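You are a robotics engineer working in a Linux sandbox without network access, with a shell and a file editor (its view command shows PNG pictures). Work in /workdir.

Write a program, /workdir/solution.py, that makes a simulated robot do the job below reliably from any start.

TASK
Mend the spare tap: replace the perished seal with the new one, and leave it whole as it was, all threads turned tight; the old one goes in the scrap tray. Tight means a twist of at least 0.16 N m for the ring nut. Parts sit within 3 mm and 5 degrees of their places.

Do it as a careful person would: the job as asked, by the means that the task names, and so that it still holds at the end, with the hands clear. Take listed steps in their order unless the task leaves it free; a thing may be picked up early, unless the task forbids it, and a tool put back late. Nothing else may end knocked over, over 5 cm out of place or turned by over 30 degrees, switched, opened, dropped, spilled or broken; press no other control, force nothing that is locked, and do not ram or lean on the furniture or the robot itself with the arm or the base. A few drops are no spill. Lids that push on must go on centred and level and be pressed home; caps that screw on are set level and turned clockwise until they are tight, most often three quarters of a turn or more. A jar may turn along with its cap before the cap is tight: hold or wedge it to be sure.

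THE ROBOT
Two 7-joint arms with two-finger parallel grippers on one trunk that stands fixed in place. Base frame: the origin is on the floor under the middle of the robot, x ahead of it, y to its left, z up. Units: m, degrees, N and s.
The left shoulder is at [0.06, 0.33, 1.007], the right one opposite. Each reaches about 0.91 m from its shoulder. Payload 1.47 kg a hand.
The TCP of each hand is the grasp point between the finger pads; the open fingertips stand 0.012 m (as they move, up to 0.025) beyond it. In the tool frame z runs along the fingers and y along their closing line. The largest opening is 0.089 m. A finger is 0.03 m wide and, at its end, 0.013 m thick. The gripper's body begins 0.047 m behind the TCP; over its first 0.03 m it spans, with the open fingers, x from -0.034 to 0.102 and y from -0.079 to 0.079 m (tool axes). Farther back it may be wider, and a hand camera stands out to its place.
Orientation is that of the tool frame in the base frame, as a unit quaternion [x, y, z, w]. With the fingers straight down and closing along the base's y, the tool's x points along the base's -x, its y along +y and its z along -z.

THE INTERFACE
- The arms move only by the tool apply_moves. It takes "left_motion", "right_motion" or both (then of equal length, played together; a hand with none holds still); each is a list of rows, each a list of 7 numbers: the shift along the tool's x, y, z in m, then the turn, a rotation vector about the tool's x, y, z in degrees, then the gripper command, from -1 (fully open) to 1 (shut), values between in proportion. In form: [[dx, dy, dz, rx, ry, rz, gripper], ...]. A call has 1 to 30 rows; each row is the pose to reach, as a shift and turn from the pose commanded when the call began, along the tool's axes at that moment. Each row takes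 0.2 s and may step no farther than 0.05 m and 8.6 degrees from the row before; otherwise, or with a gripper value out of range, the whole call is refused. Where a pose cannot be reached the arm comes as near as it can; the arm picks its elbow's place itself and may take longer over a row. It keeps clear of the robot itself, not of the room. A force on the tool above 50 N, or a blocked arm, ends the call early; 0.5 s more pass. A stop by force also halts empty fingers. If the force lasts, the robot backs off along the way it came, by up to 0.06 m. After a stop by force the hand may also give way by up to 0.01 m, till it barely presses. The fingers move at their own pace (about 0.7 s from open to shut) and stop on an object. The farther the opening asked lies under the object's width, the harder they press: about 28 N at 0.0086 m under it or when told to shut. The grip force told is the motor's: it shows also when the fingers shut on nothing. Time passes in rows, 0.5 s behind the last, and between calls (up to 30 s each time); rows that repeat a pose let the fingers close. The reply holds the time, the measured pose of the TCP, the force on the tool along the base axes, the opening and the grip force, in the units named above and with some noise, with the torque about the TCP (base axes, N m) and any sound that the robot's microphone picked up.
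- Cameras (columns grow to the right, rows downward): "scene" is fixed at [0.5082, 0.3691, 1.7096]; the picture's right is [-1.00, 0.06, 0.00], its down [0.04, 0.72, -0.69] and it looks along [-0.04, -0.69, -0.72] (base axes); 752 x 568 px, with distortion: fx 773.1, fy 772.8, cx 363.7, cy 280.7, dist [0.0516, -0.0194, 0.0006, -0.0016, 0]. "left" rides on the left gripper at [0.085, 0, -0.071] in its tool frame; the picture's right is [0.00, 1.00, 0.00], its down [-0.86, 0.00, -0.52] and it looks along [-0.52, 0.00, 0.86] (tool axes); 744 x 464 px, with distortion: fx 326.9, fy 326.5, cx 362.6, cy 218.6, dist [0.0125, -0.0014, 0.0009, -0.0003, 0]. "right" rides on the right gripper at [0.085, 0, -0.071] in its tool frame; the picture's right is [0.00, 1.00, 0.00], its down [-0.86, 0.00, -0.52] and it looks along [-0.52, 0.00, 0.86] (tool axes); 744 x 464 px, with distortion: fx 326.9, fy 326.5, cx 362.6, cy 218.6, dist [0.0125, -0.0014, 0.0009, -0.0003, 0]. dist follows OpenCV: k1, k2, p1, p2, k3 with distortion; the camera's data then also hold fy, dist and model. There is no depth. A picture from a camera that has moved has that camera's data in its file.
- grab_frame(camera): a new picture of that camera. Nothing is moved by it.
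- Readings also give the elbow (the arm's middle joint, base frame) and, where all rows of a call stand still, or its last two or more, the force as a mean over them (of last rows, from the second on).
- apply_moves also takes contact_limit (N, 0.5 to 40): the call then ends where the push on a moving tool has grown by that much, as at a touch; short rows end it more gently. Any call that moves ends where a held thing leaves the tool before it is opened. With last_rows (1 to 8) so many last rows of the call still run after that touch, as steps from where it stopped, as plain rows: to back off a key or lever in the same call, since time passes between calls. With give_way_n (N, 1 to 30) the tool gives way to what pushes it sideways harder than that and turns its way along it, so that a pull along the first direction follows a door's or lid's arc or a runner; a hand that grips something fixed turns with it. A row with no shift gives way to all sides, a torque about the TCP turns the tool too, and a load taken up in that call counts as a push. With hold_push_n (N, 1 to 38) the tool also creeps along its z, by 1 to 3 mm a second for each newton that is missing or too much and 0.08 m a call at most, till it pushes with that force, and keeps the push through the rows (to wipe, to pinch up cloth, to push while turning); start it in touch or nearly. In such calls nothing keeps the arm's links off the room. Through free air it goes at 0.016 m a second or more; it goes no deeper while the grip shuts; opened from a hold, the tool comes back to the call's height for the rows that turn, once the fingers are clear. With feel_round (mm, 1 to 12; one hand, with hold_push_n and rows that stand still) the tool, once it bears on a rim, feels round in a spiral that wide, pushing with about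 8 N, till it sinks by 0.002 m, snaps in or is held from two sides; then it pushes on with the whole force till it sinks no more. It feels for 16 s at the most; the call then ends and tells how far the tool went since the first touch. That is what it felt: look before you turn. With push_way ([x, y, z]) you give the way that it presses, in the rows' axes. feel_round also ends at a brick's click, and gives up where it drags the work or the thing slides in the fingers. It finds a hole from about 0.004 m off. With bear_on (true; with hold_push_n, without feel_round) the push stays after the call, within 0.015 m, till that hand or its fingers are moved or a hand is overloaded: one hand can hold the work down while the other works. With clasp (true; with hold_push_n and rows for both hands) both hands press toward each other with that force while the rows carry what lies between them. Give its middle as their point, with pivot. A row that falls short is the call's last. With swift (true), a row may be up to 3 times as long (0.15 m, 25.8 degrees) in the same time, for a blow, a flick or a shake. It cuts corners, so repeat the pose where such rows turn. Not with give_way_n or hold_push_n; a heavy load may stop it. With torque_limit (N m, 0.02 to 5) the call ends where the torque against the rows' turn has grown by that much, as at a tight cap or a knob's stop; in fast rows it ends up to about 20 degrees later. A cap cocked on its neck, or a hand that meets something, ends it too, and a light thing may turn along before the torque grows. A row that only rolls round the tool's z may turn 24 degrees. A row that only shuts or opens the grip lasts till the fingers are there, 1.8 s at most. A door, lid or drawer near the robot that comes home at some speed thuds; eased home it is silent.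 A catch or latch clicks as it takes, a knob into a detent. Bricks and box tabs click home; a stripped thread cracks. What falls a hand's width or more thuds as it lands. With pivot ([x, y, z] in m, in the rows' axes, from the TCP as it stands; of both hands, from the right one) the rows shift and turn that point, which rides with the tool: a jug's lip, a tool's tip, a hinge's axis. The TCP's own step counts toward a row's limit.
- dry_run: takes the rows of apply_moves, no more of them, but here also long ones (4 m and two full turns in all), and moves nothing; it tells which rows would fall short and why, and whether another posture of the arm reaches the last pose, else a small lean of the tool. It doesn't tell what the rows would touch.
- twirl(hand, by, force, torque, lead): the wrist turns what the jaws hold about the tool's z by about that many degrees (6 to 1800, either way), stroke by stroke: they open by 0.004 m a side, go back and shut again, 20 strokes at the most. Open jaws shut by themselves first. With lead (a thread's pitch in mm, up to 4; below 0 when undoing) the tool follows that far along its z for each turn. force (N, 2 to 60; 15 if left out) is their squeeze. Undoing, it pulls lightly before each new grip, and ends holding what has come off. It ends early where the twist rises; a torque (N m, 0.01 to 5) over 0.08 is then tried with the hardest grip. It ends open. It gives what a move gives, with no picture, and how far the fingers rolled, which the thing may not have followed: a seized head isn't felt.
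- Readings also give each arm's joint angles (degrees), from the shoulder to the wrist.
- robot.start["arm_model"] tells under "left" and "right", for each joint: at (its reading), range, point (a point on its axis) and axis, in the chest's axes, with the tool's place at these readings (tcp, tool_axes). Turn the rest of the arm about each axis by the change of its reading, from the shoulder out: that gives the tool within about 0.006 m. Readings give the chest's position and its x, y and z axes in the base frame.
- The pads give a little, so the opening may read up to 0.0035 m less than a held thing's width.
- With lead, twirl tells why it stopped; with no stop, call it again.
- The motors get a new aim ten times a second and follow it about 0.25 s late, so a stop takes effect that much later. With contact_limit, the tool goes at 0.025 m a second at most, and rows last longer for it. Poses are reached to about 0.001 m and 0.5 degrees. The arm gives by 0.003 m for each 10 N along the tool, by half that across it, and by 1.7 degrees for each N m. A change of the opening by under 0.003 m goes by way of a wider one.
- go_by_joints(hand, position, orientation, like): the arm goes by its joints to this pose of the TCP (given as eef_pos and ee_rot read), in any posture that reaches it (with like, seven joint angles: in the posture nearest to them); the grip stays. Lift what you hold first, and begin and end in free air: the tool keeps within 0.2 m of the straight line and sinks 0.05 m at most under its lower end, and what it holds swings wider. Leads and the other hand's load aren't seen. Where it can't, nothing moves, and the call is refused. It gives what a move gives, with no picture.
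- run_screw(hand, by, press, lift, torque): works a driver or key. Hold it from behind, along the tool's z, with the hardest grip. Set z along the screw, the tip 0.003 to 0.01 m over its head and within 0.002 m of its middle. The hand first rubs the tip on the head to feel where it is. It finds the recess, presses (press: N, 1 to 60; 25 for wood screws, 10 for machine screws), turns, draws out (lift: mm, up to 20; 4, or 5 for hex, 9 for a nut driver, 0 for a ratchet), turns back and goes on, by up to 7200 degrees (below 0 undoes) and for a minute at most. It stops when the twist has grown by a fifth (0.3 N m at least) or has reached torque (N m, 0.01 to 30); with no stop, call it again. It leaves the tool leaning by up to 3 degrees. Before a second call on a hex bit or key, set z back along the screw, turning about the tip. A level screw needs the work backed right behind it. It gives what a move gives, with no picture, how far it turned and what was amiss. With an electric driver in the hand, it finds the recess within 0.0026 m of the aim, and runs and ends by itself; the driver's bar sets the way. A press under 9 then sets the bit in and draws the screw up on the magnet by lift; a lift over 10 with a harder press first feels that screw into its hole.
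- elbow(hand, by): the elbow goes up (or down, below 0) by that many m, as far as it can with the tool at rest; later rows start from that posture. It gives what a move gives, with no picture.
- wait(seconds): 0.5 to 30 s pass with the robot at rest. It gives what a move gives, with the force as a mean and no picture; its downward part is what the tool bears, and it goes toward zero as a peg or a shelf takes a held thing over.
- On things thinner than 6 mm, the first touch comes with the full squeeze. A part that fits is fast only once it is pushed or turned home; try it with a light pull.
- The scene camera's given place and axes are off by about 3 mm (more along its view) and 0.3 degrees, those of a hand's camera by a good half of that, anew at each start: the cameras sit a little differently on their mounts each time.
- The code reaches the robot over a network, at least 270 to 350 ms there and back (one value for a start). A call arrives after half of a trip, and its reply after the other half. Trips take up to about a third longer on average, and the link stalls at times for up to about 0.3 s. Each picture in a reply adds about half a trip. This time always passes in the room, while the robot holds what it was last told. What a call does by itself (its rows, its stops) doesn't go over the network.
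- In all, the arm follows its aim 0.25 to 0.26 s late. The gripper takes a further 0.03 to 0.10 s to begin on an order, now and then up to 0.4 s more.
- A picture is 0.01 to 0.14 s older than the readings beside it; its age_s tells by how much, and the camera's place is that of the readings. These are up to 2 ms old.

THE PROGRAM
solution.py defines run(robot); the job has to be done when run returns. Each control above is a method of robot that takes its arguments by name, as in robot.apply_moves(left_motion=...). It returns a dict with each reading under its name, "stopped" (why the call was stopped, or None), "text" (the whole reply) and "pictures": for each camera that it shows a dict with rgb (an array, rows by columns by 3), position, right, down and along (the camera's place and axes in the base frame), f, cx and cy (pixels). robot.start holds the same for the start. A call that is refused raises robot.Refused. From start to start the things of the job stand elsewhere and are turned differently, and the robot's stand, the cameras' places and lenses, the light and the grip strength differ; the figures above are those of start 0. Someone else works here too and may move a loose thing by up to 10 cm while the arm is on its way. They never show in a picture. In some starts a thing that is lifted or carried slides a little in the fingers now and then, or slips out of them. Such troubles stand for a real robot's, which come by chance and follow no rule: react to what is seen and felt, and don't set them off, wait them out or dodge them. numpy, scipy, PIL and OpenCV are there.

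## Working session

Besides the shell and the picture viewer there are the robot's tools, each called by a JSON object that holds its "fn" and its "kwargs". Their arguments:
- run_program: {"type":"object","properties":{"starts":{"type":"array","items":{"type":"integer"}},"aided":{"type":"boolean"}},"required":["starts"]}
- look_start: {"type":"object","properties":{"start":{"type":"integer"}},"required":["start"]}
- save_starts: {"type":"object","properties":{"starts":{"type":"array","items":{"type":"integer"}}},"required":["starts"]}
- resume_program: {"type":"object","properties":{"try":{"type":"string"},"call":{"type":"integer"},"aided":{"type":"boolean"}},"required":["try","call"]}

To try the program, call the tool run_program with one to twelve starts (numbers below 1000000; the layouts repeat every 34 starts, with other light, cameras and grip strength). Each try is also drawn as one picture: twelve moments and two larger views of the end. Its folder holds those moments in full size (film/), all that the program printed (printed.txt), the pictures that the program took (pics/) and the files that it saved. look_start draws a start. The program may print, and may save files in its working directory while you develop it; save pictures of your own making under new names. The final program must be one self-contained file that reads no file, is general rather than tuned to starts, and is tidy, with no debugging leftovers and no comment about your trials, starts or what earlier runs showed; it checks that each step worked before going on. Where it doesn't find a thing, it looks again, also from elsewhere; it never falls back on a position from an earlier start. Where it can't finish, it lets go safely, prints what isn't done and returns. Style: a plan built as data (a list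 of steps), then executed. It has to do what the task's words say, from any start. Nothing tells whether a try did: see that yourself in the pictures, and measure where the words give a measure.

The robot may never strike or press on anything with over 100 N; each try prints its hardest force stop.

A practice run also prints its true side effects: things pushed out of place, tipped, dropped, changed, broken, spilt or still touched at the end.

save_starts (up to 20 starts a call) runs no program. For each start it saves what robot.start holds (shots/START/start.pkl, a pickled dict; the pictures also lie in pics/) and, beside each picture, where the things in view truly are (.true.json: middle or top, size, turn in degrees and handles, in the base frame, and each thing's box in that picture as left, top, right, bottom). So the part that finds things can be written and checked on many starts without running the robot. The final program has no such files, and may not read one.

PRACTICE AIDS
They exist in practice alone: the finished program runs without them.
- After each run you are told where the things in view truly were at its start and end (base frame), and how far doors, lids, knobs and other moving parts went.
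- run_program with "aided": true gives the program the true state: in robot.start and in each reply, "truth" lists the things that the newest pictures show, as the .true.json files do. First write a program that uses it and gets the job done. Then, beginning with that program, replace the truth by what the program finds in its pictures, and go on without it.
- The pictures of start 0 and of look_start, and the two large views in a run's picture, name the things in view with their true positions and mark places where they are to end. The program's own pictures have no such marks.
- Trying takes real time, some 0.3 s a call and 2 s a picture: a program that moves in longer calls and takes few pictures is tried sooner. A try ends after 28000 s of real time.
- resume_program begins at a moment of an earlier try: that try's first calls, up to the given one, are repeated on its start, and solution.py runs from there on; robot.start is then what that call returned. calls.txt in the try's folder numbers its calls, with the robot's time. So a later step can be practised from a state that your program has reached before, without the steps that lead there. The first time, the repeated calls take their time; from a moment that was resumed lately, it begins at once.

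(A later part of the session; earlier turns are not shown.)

View /workdir/pics/m0.png

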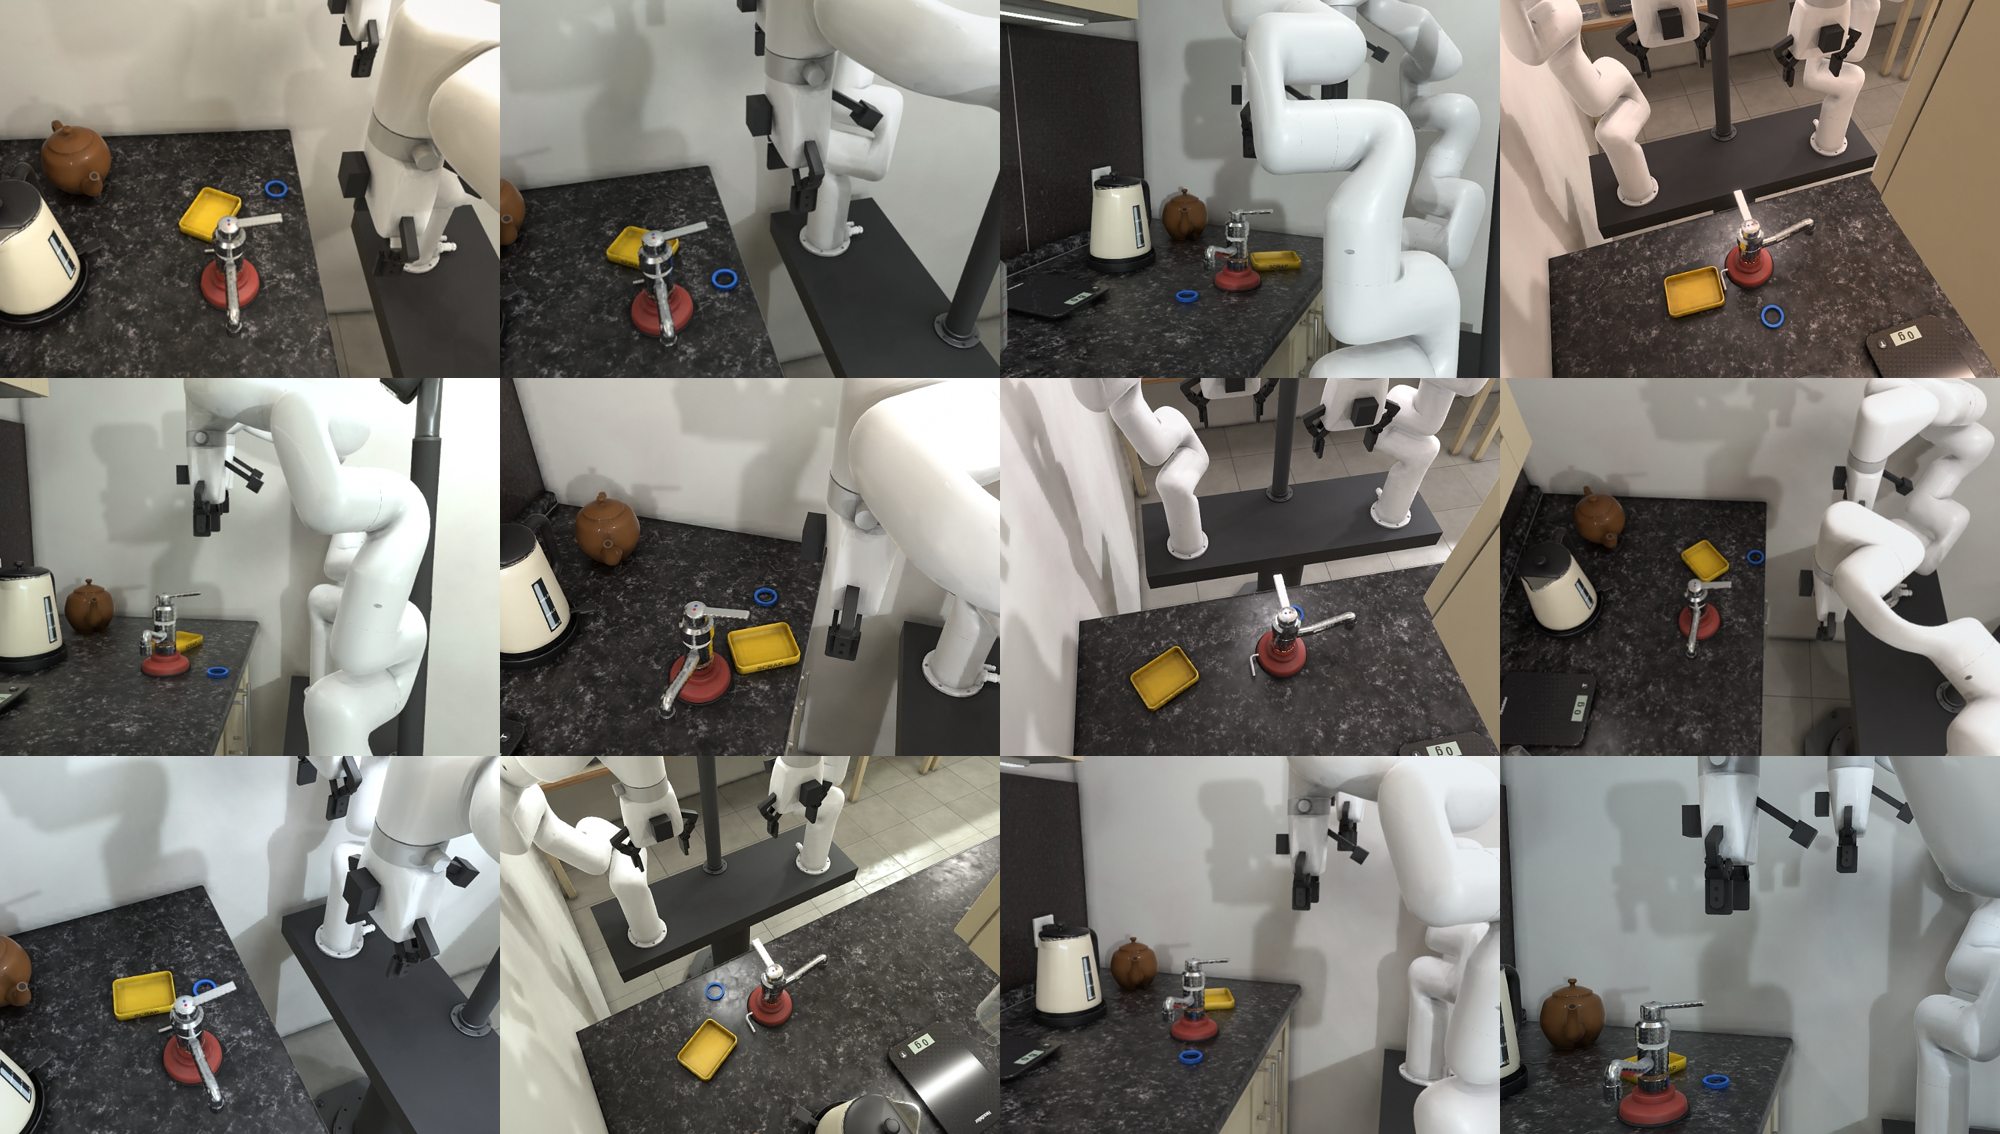

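View /workdir/pics/m1.png

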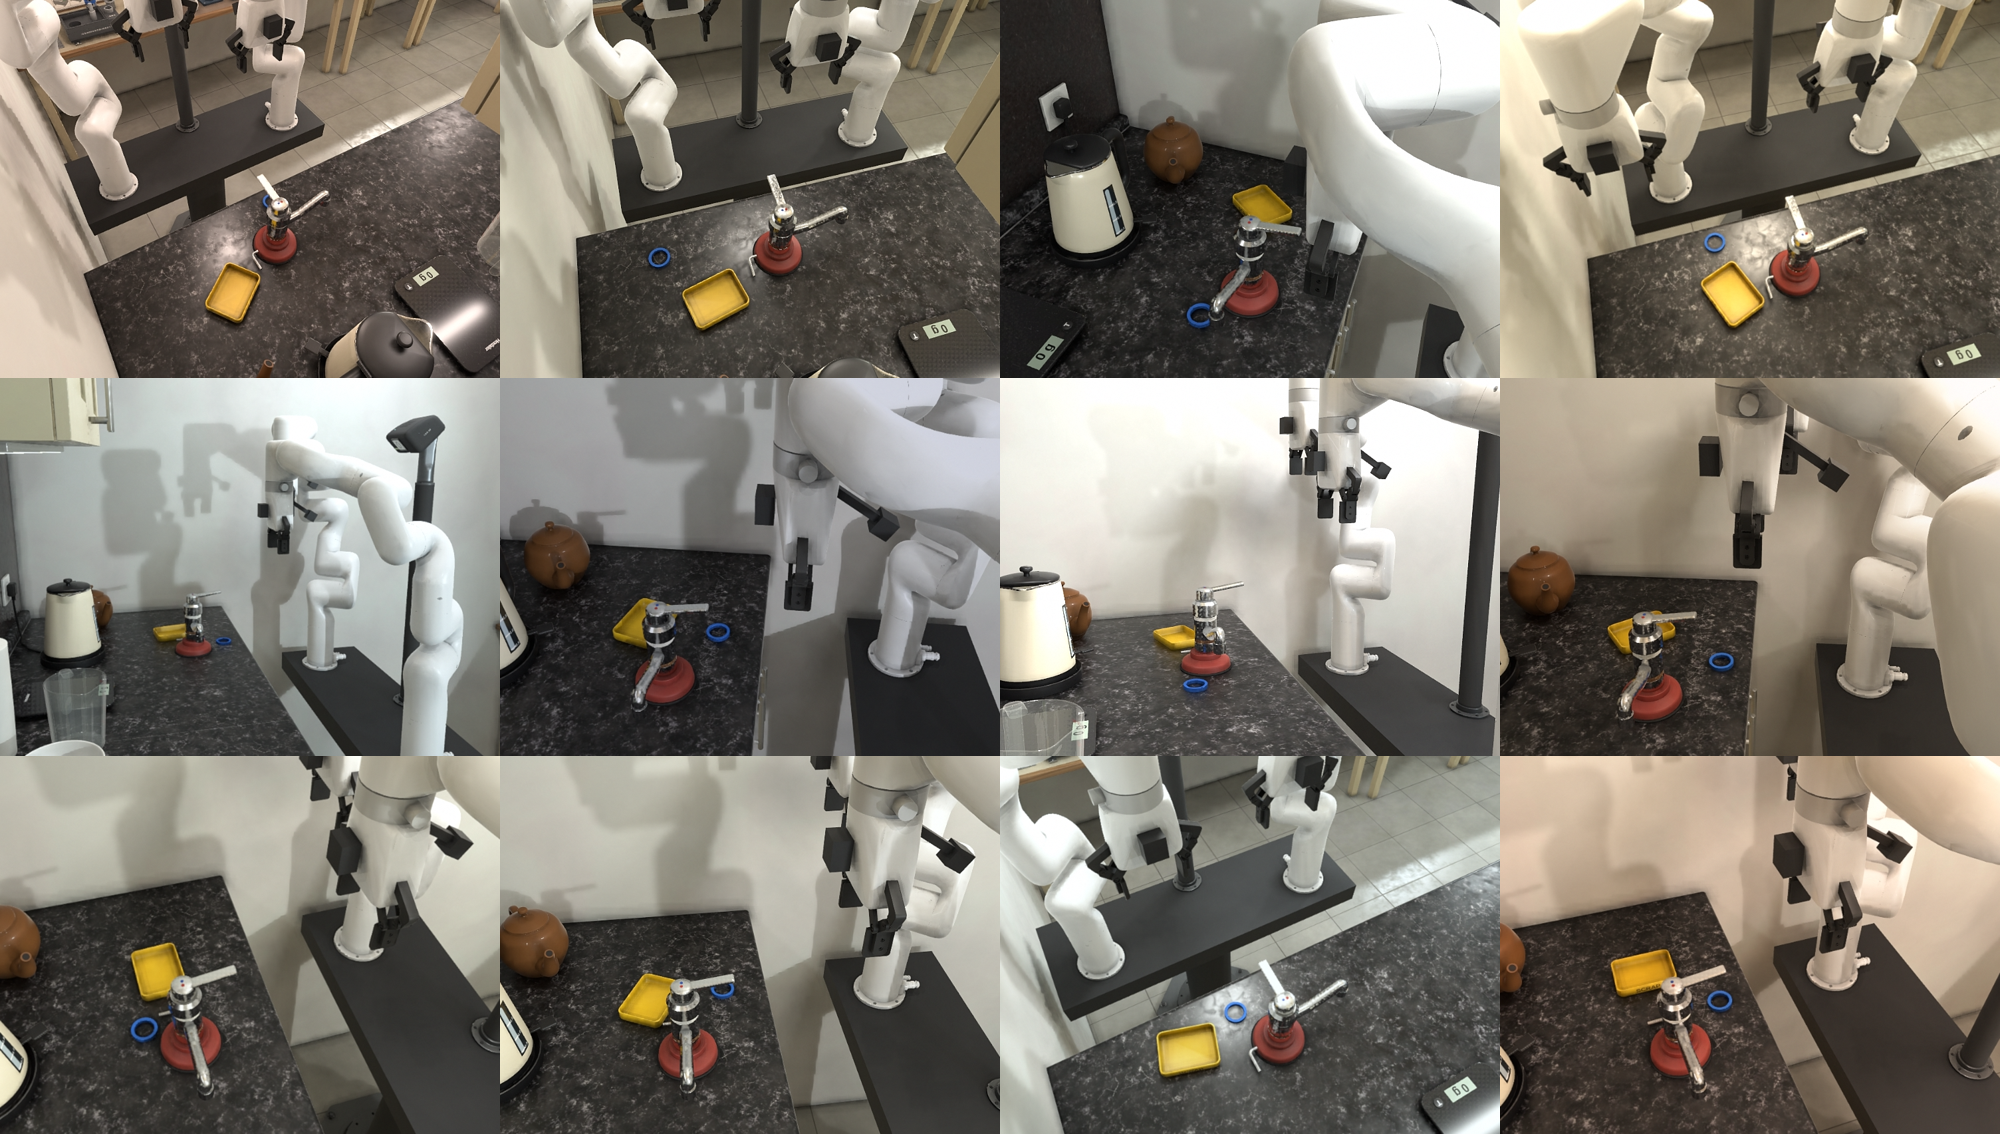

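View /workdir/pics/m2.png

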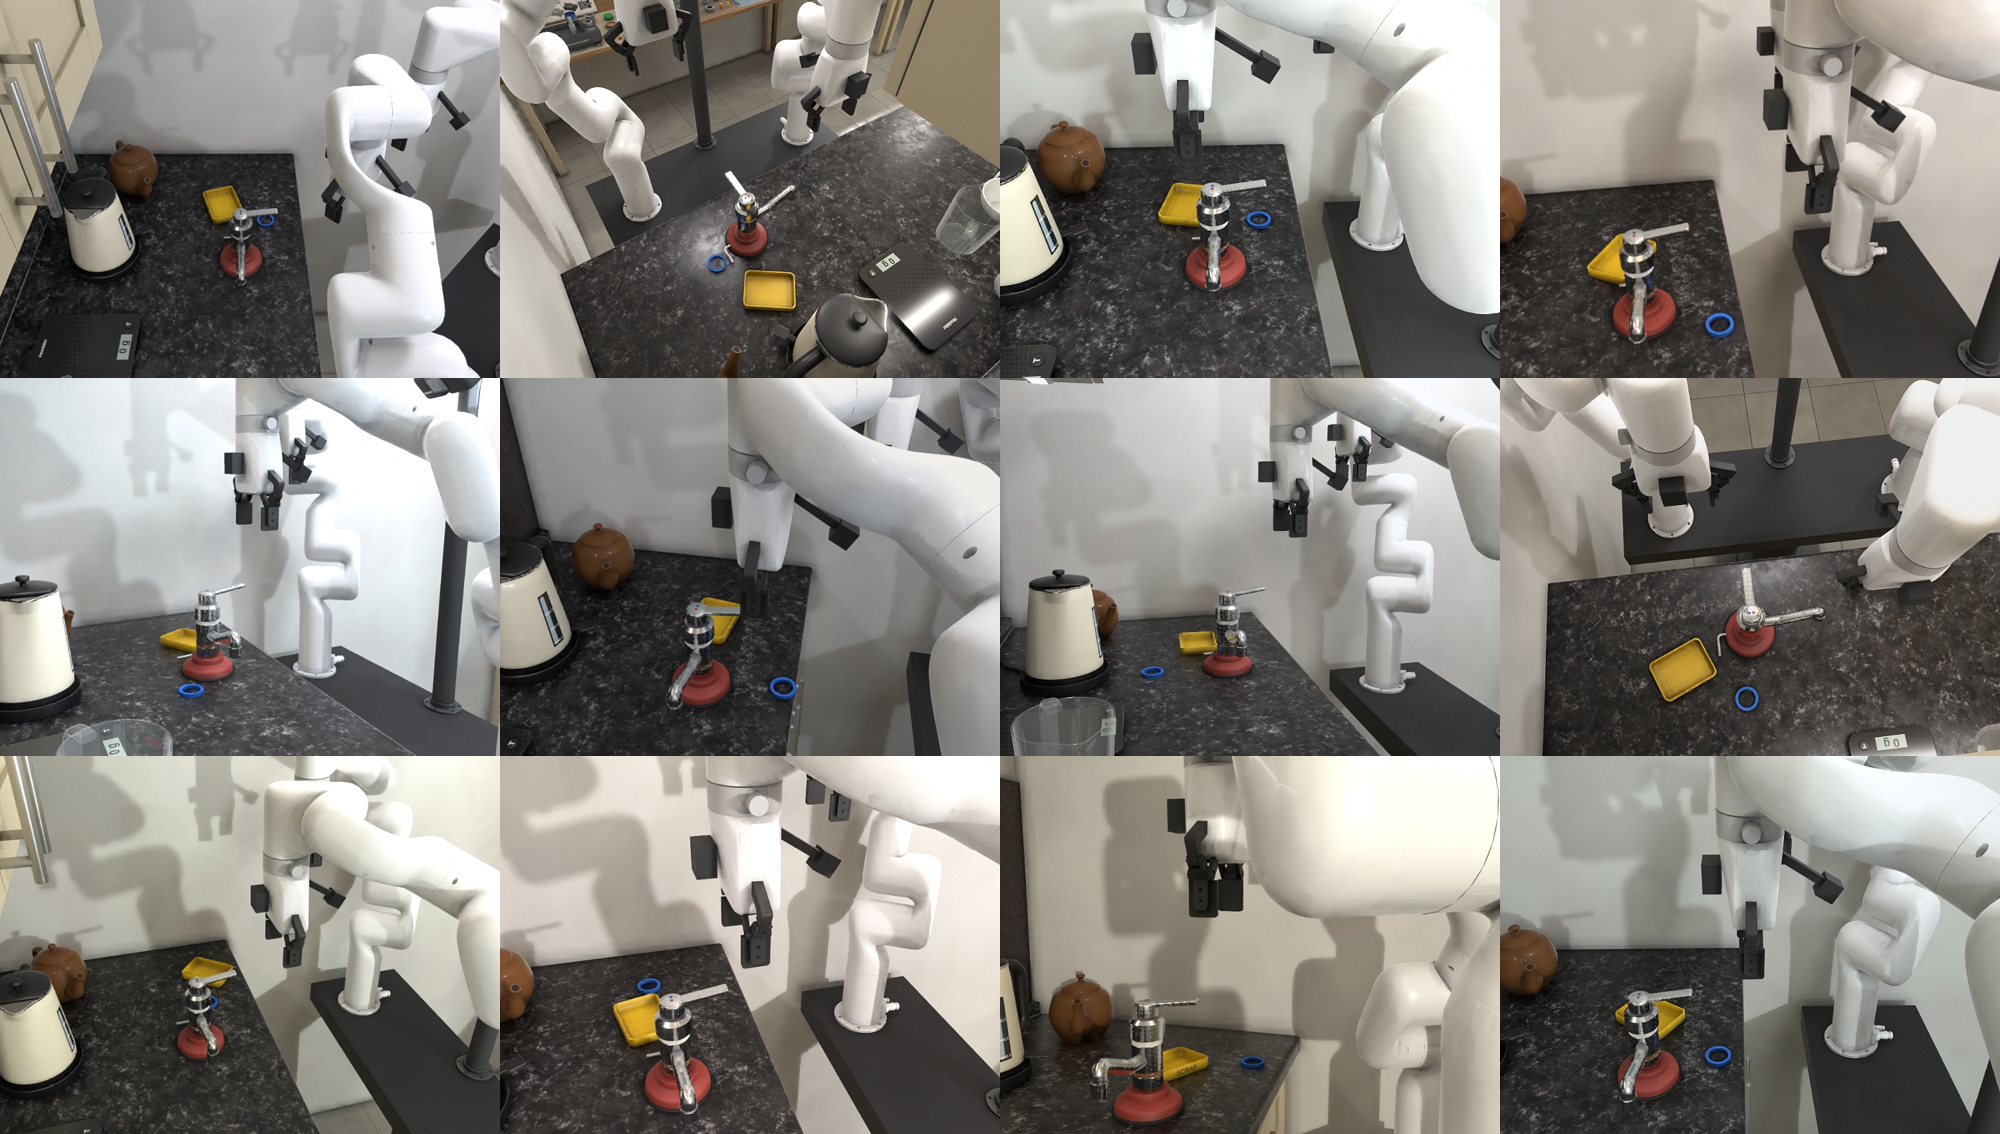

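```bash
cd /workdir; python3 -c "
from PIL import Image
import json
W=Image.new('RGB',(4*500,2*500))
for i,s in enumerate([11,34,2,18,28,30,31,3]):
    t={x['name']:x for x in json.load(open(f'shots/{s}/pics/000_scene.true.json'))['things']}
    b=t['slip ring']['box']; cx=(b[0]+b[2])/2; cy=(b[1]+b[3])/2+10; r=(b[2]-b[0])*2.7
    im=Image.open(f'shots/{s}/pics/000_scene.png').crop((int(cx-r),int(cy-r),int(cx+r),int(cy+r))).resize((500,500),Image.LANCZOS)
    W.paste(im,((i%4)*500,(i//4)*500))
W.save('pics/z.png')
"
```

```text
Traceback (most recent call last):
  File "<string>", line 7, in <module>
    b=t['slip ring']['box']; cx=(b[0]+b[2])/2; cy=(b[1]+b[3])/2+10; r=(b[2]-b[0])*2.7
      ~~~~~~~~~~~~~~^^^^^^^
KeyError: 'box'
```

View /workdir/pics/z.png

```text
The path /workdir/pics/z.png does not exist. Please provide a valid path.
```

```bash
cd /workdir; python3 -c "
from PIL import Image
import json
W=Image.new('RGB',(4*500,2*500))
for i,s in enumerate([11,34,2,18,28,30,31,3]):
    t={x['name']:x for x in json.load(open(f'shots/{s}/pics/000_scene.true.json'))['things']}
    b=t['tap shroud']['box']; r=(b[2]-b[0])*2.4; cx=(b[0]+b[2])/2; cy=(b[1]+b[3])/2+r*.3; 
    im=Image.open(f'shots/{s}/pics/000_scene.png').crop((int(cx-r),int(cy-r),int(cx+r),int(cy+r))).resize((500,500),Image.LANCZOS)
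    W.paste(im,((i%4)*500,(i//4)*500))
W.save('pics/z.png')
"
```

```text
(no output)
```

View /workdir/pics/z.png

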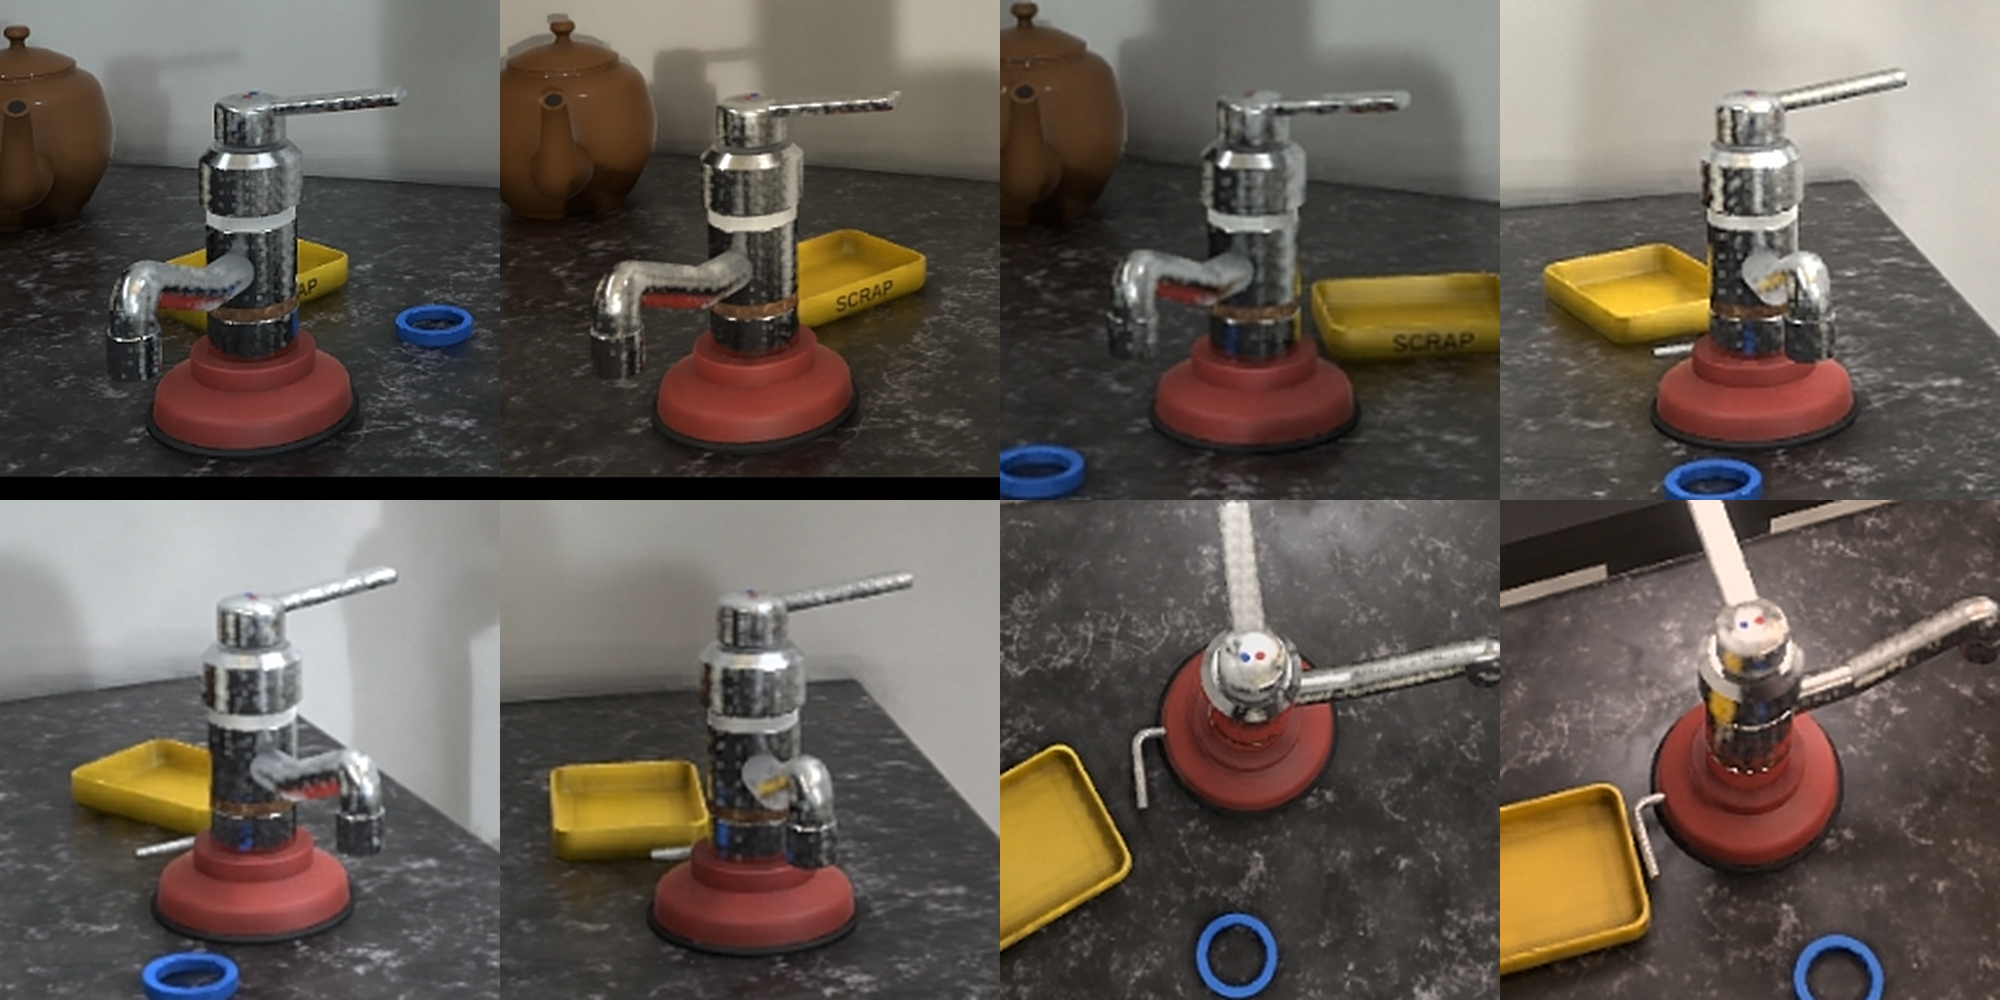

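```bash
mkdir -p /workdir/dev; cd /workdir; cat > dev/lib0.py <<'E'
import numpy as np, time, os, pickle
from scipy.spatial.transform import Rotation as Rot
np.set_printoptions(precision=4, suppress=True, linewidth=200)
UP=np.array([0,0,1.])
def tool(yaw, tilt=0.):
    """yaw: heading the hand camera looks to; tilt>0 fingers lean to heading (camera goes below)"""
    return (Rot.from_euler('z',yaw,degrees=True)*Rot.from_euler('y',-tilt,degrees=True)*Rot.from_quat([0,1,0,0])).as_matrix()
def gcmd(w): return float(np.clip(1-2*w/0.089,-1,1))
class Arm:
    def __init__(s,robot,hand):
        s.r=robot; s.h=hand; s.last=robot.start; s.g=gcmd(s.last[hand+'_opening']) if s.last[hand+'_grasp_force']<2 else 1.
    @property
    def p(s): return np.array(s.last[s.h+'_eef_pos'])
    @property
    def R(s): return Rot.from_quat(s.last[s.h+'_ee_rot']).as_matrix()
    def show(s,tag=''):
        L=s.last;h=s.h
        extra=[l for l in L['text'].split('\n') if not l.startswith(('left_','right_','chest','clock'))]
        print(f"[{L['clock']:.1f}] {tag} {h} p",s.p,'F',L[h+'_force'],'T',L[h+'_torque'],'op',L[h+'_opening'],'gf',L[h+'_grasp_force'],'q',L[h+'_joint angles'],'stop',L['stopped'],extra)
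    def call(s,rows,tag='',**kw):
        s.last=s.r.apply_moves(**{s.h+'_motion':[list(map(float,r)) for r in rows]},**kw); s.show(tag); return s.last
    def rows(s,p,R,step,astep,hold=0):
        d=s.R.T@(np.array(p)-s.p); rv=Rot.from_matrix(s.R.T@R).as_rotvec(degrees=True)
        n=max(1,int(np.ceil(max(np.linalg.norm(d)/step,np.linalg.norm(rv)/astep))))
        return [[*(d*min(1,i/n)),*(rv*min(1,i/n)),s.g] for i in range(1,n+1+hold)]
    def move(s,p,R=None,step=.03,astep=8,tag='',hold=0,**kw):
        R=s.R if R is None else R
        while True:
            rows=s.rows(p,R,step,astep,hold)
            s.call(rows[:30],tag,**kw)
            if len(rows)<=30 or s.last['stopped']: return s.last
    def shift(s,d,step=.01,tag='',hold=0,**kw):
        return s.move(s.p+np.array(d),None,step,tag=tag,hold=hold,**kw)
    def grip(s,w,tag='grip'):
        s.g=gcmd(w); return s.call([[0,0,0,0,0,0,s.g]],tag)
    def pic(s,cam=None):
        r=s.r.grab_frame(camera=cam or s.h)
        if 'truth' in r:
            for t in r['truth']:
                if 'centre' in t and 'size' in t: print('    ',t['name'],t['centre'],t['size'],t['yaw'],t['tilt'],t['foot_top_z'])
                else: print('    ',t)
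        return r
    def joints(s,p,R,like=None):
        kw={} if like is None else {'like':list(map(float,like))}
        s.last=s.r.go_by_joints(hand=s.h,position=list(map(float,p)),orientation=list(map(float,Rot.from_matrix(R).as_quat())),**kw); s.show('joints')
E
cat > dev/e1.py <<'E'
def run(robot):
    print(os.getcwd(), os.listdir('.'))
    print(robot.start['truth'])
    A=Arm(robot,'right'); B=Arm(robot,'left')
    B.move([.3,.3,1.25])
    print(B.last.keys(), list(B.last.get('pictures',{})))
    print(B.last['text'])
    T=np.array([.49,-.16,0])
    A.move(T+[-.02,0,1.16],tool(0)); r=A.pic(); print(r.keys(), r['text'])
    A.move(T+[0,0,1.12],tool(0)); A.pic()
    A.grip(.06)
    A.move(T+[0,0,1.078],tool(0),step=.01,contact_limit=5); A.pic()
    A.grip(0); A.pic()
    for i in range(5):
        A.shift([0,0,.003],step=.001,hold=3)
    A.pic();A.pic('scene')
    A.shift([0,0,.04],contact_limit=30)
    A.pic();A.pic('scene')
E
cat dev/lib0.py dev/e1.py > solution.py
```

```text
(no output)
```

{"fn": "run_program", "kwargs": {"starts": [34], "aided": true}}

```text
start 34: the program ran to its end; ended at 30 s after 20 calls; force stops 0; side effects: mx lever is still touched; picture: runs/004_start34/film.png
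truly, at the start (base frame, m): new seal middle [0.378, -0.393, 0.904], turned 166.0 degrees; swivel spout middle [0.49, -0.096, 1.0], turned -90.0 degrees; slip ring middle [0.49, -0.159, 1.014], turned -90.0 degrees; tap shroud middle [0.49, -0.16, 1.036], turned -90.0 degrees; tap handle middle [0.456, -0.16, 1.07], turned -90.0 degrees; perished seal middle [0.49, -0.16, 0.964], turned -90.0 degrees; scrap top [0.521, -0.323, 0.904], turned -118.0 degrees
truly, at the end (base frame, m): new seal middle [0.378, -0.393, 0.904], turned 166.0 degrees; swivel spout middle [0.49, -0.096, 1.0], turned -90.0 degrees; slip ring middle [0.49, -0.159, 1.014], turned -90.0 degrees; tap shroud middle [0.49, -0.16, 1.036], turned -90.0 degrees; tap handle middle [0.458, -0.161, 1.125], turned -90.0 degrees; perished seal middle [0.49, -0.16, 0.964], turned -90.0 degrees; scrap top [0.521, -0.323, 0.904], turned -118.0 degrees; scrap tray middle [0.521, -0.323, 0.911], turned -118.0 degrees; kettle switch middle [0.743, -0.238, 0.938], turned to 0.0 degrees (shut 0.0, open 14.0); kettle lid middle [0.841, -0.186, 1.115], turned to -0.0 degrees (shut 0.0, open 82.0); kettle middle [0.84, -0.214, 1.014], turned -90.0 degrees; kitchen scale tare button middle [0.744, 0.035, 0.919], slid to -0.0 (shut 0.0, open 0.002); kettle base middle [0.84, -0.182, 0.911], turned -90.0 degrees; teapot lid middle [0.802, -0.453, 1.029], turned -60.0 degrees
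truly, parts that move: kettle switch turns from 0 (shut) to 14 (open) degrees: 0 at the start, 0 to 0 on the way, 0 at the end; kettle lid turns from 0 (shut) to 82 (open) degrees: -0 at the start, -0 to -0 on the way, -0 at the end; kitchen scale tare button slides from 0 (shut) to 2 (open) mm: -0 at the start, -0 to -0 on the way, -0 at the end
w': -118.0}
     scrap tray [0.521, -0.323, 0.911] [0.12, 0.09, 0.022] -118.0 0 [0.9, 0.922]
     {'name': 'kettle switch', 'centre': [0.743, -0.238, 0.938], 'handles': [[0.739, -0.24, 0.942]], 'moves': 'turns', 'axis': [0.5, -0.87, 0.0], 'pivot': [0.777, -0.218, 0.938], 'now': 0.0, 'shut_open': [0.0, 14.0]}
     {'name': 'kettle lid', 'centre': [0.841, -0.186, 1.115], 'handles': [[0.84, -0.169, 1.138]], 'moves': 'turns', 'axis': [1.0, 0.0, 0.0], 'pivot': [0.84, -0.244, 1.115], 'now': -0.0, 'shut_open': [0.0, 82.0]}
     kettle [0.84, -0.214, 1.014] [0.219, 0.156, 0.196] -90.0 0 [0.916, 1.112]
     {'name': 'kitchen scale tare button', 'centre': [0.744, 0.035, 0.919], 'handles': [[0.744, 0.035, 0.921]], 'moves': 'slides', 'axis': [0.0, 0.0, -1.0], 'now': -0.0, 'shut_open': [0.0, 0.002]}
     kettle base [0.84, -0.182, 0.911] [0.179, 0.179, 0.023] -90.0 0 [0.9, 0.923]
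     teapot lid [0.802, -0.453, 1.029] [0.086, 0.086, 0.04] -60.0 0 [1.009, 1.049]
     new seal [0.378, -0.393, 0.904] [0.048, 0.048, 0.008] 166.0 0 [0.9, 0.908]
     swivel spout [0.49, -0.096, 1.0] [0.176, 0.049, 0.066] -90.0 1 [0.966, 1.034]
     slip ring [0.49, -0.159, 1.014] [0.048, 0.048, 0.008] -90.0 1 [1.01, 1.019]
     tap shroud [0.49, -0.16, 1.036] [0.056, 0.056, 0.031] -90.0 0 [1.02, 1.051]
     tap handle [0.458, -0.161, 1.124] [0.038, 0.106, 0.033] -90.0 0 [1.108, 1.141]
     perished seal [0.49, -0.16, 0.964] [0.048, 0.048, 0.008] -90.0 1 [0.96, 0.968]
     {'name': 'scrap', 'top': [0.521, -0.323, 0.904], 'size': [0.114, 0.084], 'yaw': -118.0}
     scrap tray [0.521, -0.323, 0.911] [0.12, 0.09, 0.022] -118.0 0 [0.9, 0.922]
     {'name': 'kettle switch', 'centre': [0.743, -0.238, 0.938], 'handles': [[0.739, -0.24, 0.942]], 'moves': 'turns', 'axis': [0.5, -0.87, 0.0], 'pivot': [0.777, -0.218, 0.938], 'now': 0.0, 'shut_open': [0.0, 14.0]}
     {'name': 'kettle lid', 'centre': [0.841, -0.186, 1.115], 'handles': [[0.84, -0.169, 1.138]], 'moves': 'turns', 'axis': [1.0, 0.0, 0.0], 'pivot': [0.84, -0.244, 1.115], 'now': -0.0, 'shut_open': [0.0, 82.0]}
     kettle [0.84, -0.214, 1.014] [0.219, 0.156, 0.196] -90.0 0 [0.916, 1.112]
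     {'name': 'kitchen scale tare button', 'centre': [0.744, 0.035, 0.919], 'handles': [[0.744, 0.035, 0.921]], 'moves': 'slides', 'axis': [0.0, 0.0, -1.0], 'now': -0.0, 'shut_open': [0.0, 0.002]}
     kettle base [0.84, -0.182, 0.911] [0.179, 0.179, 0.023] -90.0 0 [0.9, 0.923]
     teapot lid [0.802, -0.453, 1.029] [0.086, 0.086, 0.04] -60.0 0 [1.009, 1.049]
```

```bash
cd /workdir/runs/004_start34; ls . pics; cat calls.txt | cut -c1-200; grep -v '^     ' printed.txt | cut -c1-420
```

```text
.:
calls.txt
film
film.png
pics
printed.txt
solution.py

pics:
000_left.json
000_left.png
000_right.json
000_right.png
000_scene.json
000_scene.png
004_right.json
004_right.png
006_right.json
006_right.png
010_right.json
010_right.png
012_right.json
012_right.png
020_right.json
020_right.png
021_scene.json
021_scene.png
023_right.json
023_right.png
024_scene.json
024_scene.png
1 2.9 s apply_moves
2 6.1 s apply_moves
3 6.5 s grab_frame
4 7.9 s apply_moves
5 8.2 s grab_frame
6 9.8 s apply_moves
7 12.4 s apply_moves
8 12.9 s grab_frame
9 14.5 s apply_moves
10 14.9 s grab_frame
11 17.1 s apply_moves
12 19.3 s apply_moves
13 21.3 s apply_moves
14 23.4 s apply_moves
15 25.4 s apply_moves
16 25.8 s grab_frame
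17 26.4 s grab_frame
18 29.0 s apply_moves
19 29.4 s grab_frame
20 29.9 s grab_frame
/workdir/runs/004_start34 ['.link', 'solution.py', 'printed.txt', 'pics']
[{'name': 'new seal', 'centre': [0.378, -0.393, 0.904], 'size': [0.048, 0.048, 0.008], 'yaw': 166.0, 'tilt': 0, 'foot_top_z': [0.9, 0.908]}, {'name': 'swivel spout', 'centre': [0.49, -0.096, 1.0], 'size': [0.176, 0.049, 0.066], 'yaw': -90.0, 'tilt': 1, 'foot_top_z': [0.966, 1.034]}, {'name': 'slip ring', 'centre': [0.49, -0.159, 1.014], 'size': [0.048, 0.048, 0.008], 'yaw': -90.0, 'tilt': 1, 'foot_top_z': [1.01, 1.01
[2.9]  left p [0.301  0.2996 1.25  ] F [0.2, 0.3, -0.5] T [0.03, -0.02, 0.01] op 0.0887 gf 0.2 q [40.3, -34.7, -15.9, 97.0, -9.9, 116.3, -157.4] stop None ["left joints allow a turn about the tool's z of: [90.0, -360.0]"]
dict_keys(['stopped', 'text', 'clock', 'left_eef_pos', 'left_ee_rot', 'left_force', 'left_torque', 'left_opening', 'left_grasp_force', 'left_joint angles', 'left_elbow', 'right_eef_pos', 'right_ee_rot', 'right_force', 'right_torque', 'right_opening', 'right_grasp_force', 'right_joint angles', 'right_elbow', "left joints allow a turn about the tool's z of", 'chest position', 'chest axes', 'truth', 'pictures']) []
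clock: 2.9
left_eef_pos: [0.301, 0.2996, 1.25]
left_ee_rot: [0.001, 1.0, -0.001, 0.0]
left_force: [0.2, 0.3, -0.5]
left_torque: [0.03, -0.02, 0.01]
left_opening: 0.0887
left_grasp_force: 0.2
left_joint angles: [40.3, -34.7, -15.9, 97.0, -9.9, 116.3, -157.4]
left_elbow: [-0.0257, 0.4247, 1.2757]
right_eef_pos: [0.2737, -0.3732, 1.2949]
right_ee_rot: [0.0, 1.0, 0.0, 0.0]
right_force: [-0.6, 0.3, 0.8]
right_torque: [0.02, 0.01, 0.0]
right_opening: 0.0883
right_grasp_force: 0.1
right_joint angles: [-62.6, -34.9, 20.6, 85.1, 14.7, 127.1, 143.6]
right_elbow: [0.0188, -0.209, 1.2739]
left joints allow a turn about the tool's z of: [90.0, -360.0]
chest position: [0.0002, -0.0002, 1.0069]
chest axes: [[1.0, 0.0, -0.0001], [0.0, 1.0, 0.0001], [0.0001, -0.0001, 1.0]]
[6.1]  right p [ 0.4712 -0.1601  1.1602] F [0.0, -0.2, -0.5] T [-0.03, 0.0, 0.01] op 0.0883 gf 0.0 q [-84.7, -43.3, 65.0, 85.8, 41.4, 110.0, 169.4] stop None ["right joints allow a turn about the tool's z of: [20.0, -360.0]"]
dict_keys(['stopped', 'text', 'taken', 'truth', 'pictures']) taken
[7.9]  right p [ 0.4901 -0.16    1.1216] F [0.7, 0.3, 0.1] T [0.0, 0.03, 0.0] op 0.0883 gf 0.0 q [-86.0, -45.4, 68.5, 90.5, 43.3, 104.8, 168.3] stop None ["right joints allow a turn about the tool's z of: [20.0, -360.0]"]
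[9.8] grip right p [ 0.4899 -0.1598  1.121 ] F [0.1, 0.3, 0.2] T [-0.01, 0.0, 0.0] op 0.0599 gf 0.1 q [-85.8, -45.5, 68.4, 90.7, 43.3, 104.7, 168.2] stop None ["right joints allow a turn about the tool's z of: [20.0, -360.0]"]
[12.4]  right p [ 0.4886 -0.16    1.0778] F [-0.2, -0.4, 0.5] T [-0.01, 0.0, 0.04] op 0.0599 gf 0.0 q [-83.1, -49.5, 68.5, 99.0, 45.9, 100.0, 165.9] stop None ["right joints allow a turn about the tool's z of: [20.0, -360.0]"]
[14.5] grip right p [ 0.4887 -0.1602  1.078 ] F [0.0, -0.9, 0.5] T [-0.03, 0.03, -0.03] op 0.038 gf 27.8 q [-83.1, -49.5, 68.5, 99.0, 45.9, 100.0, 165.9] stop None ["right joints allow a turn about the tool's z of: [20.0, -360.0]"]
[17.1]  right p [ 0.4887 -0.1602  1.078 ] F [-0.6, -0.4, -8.6] T [-0.02, 0.03, 0.03] op 0.038 gf 28.3 q [-83.1, -49.5, 68.5, 98.9, 45.9, 100.0, 165.9] stop None ["right joints allow a turn about the tool's z of: [20.0, -360.0]"]
[19.3]  right p [ 0.4892 -0.1602  1.0829] F [0.4, 0.2, -0.4] T [-0.04, 0.01, 0.02] op 0.038 gf 27.7 q [-83.4, -49.0, 68.4, 98.0, 45.6, 100.5, 166.1] stop None ["right joints allow a turn about the tool's z of: [20.0, -360.0]", 'heard: pop']
[21.3]  right p [ 0.489  -0.1602  1.0857] F [-0.1, -0.2, -0.8] T [0.01, 0.01, -0.02] op 0.038 gf 28.0 q [-83.6, -48.8, 68.4, 97.6, 45.4, 100.8, 166.2] stop None ["right joints allow a turn about the tool's z of: [20.0, -360.0]"]
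[23.4]  right p [ 0.489  -0.16    1.0889] F [-0.4, 0.2, -1.3] T [0.01, 0.02, 0.03] op 0.038 gf 27.9 q [-83.7, -48.6, 68.3, 97.0, 45.3, 101.2, 166.4] stop None ["right joints allow a turn about the tool's z of: [20.0, -360.0]"]
[25.4]  right p [ 0.4894 -0.1597  1.0922] F [0.5, -0.1, -0.2] T [-0.01, -0.03, 0.04] op 0.038 gf 28.1 q [-83.9, -48.3, 68.3, 96.3, 45.1, 101.6, 166.6] stop None ["right joints allow a turn about the tool's z of: [20.0, -360.0]"]
[29.0]  right p [ 0.4902 -0.161   1.1329] F [0.1, 0.7, -0.5] T [-0.02, 0.03, 0.0] op 0.038 gf 27.8 q [-87.0, -44.7, 68.4, 88.2, 42.9, 106.2, 168.6] stop None ["right joints allow a turn about the tool's z of: [20.0, -360.0]"]
```

View /workdir/runs/004_start34/film.png

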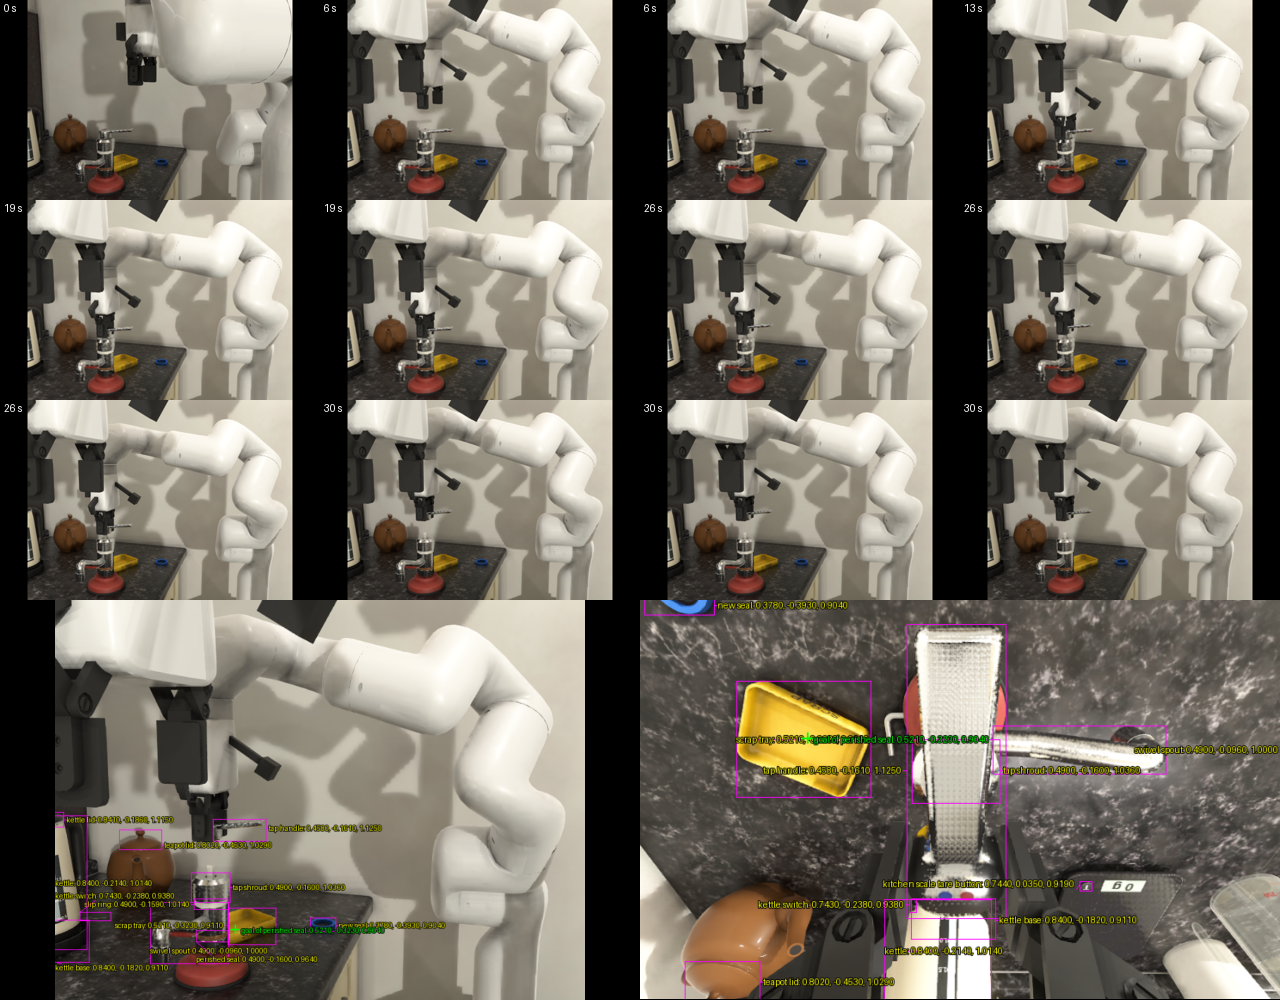

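```bash
cd /workdir; cat > dev/mont.py <<'E'
import sys,glob,os
from PIL import Image,ImageDraw
# usage: mont.py out cols width [crop=x0,y0,x1,y1] files...
out,cols,w=sys.argv[1],int(sys.argv[2]),int(sys.argv[3]); fs=sys.argv[4:]; crop=None
ims=[]
for f in fs:
    if f.startswith('crop='):
        crop=tuple(map(int,f[5:].split(','))) if f[5:] else None; continue
    im=Image.open(f).convert('RGB')
    if crop: im=im.crop(crop)
    im=im.resize((w,int(im.height*w/im.width)),Image.LANCZOS); ImageDraw.Draw(im).text((3,3),'/'.join(f.split('/')[-3:]),fill=(0,255,0)); ims.append(im)
h=max(i.height for i in ims); rows=(len(ims)+cols-1)//cols
W=Image.new('RGB',(cols*w,rows*h))
for i,im in enumerate(ims): W.paste(im,((i%cols)*w,(i//cols)*h))
W.save(out)
E
cd runs/004_start34/pics; python3 /workdir/dev/mont.py /workdir/pics/a.png 2 744 004_right.png 006_right.png 012_right.png crop=100,300,348,455 024_scene.png
```

```text
(no output)
```

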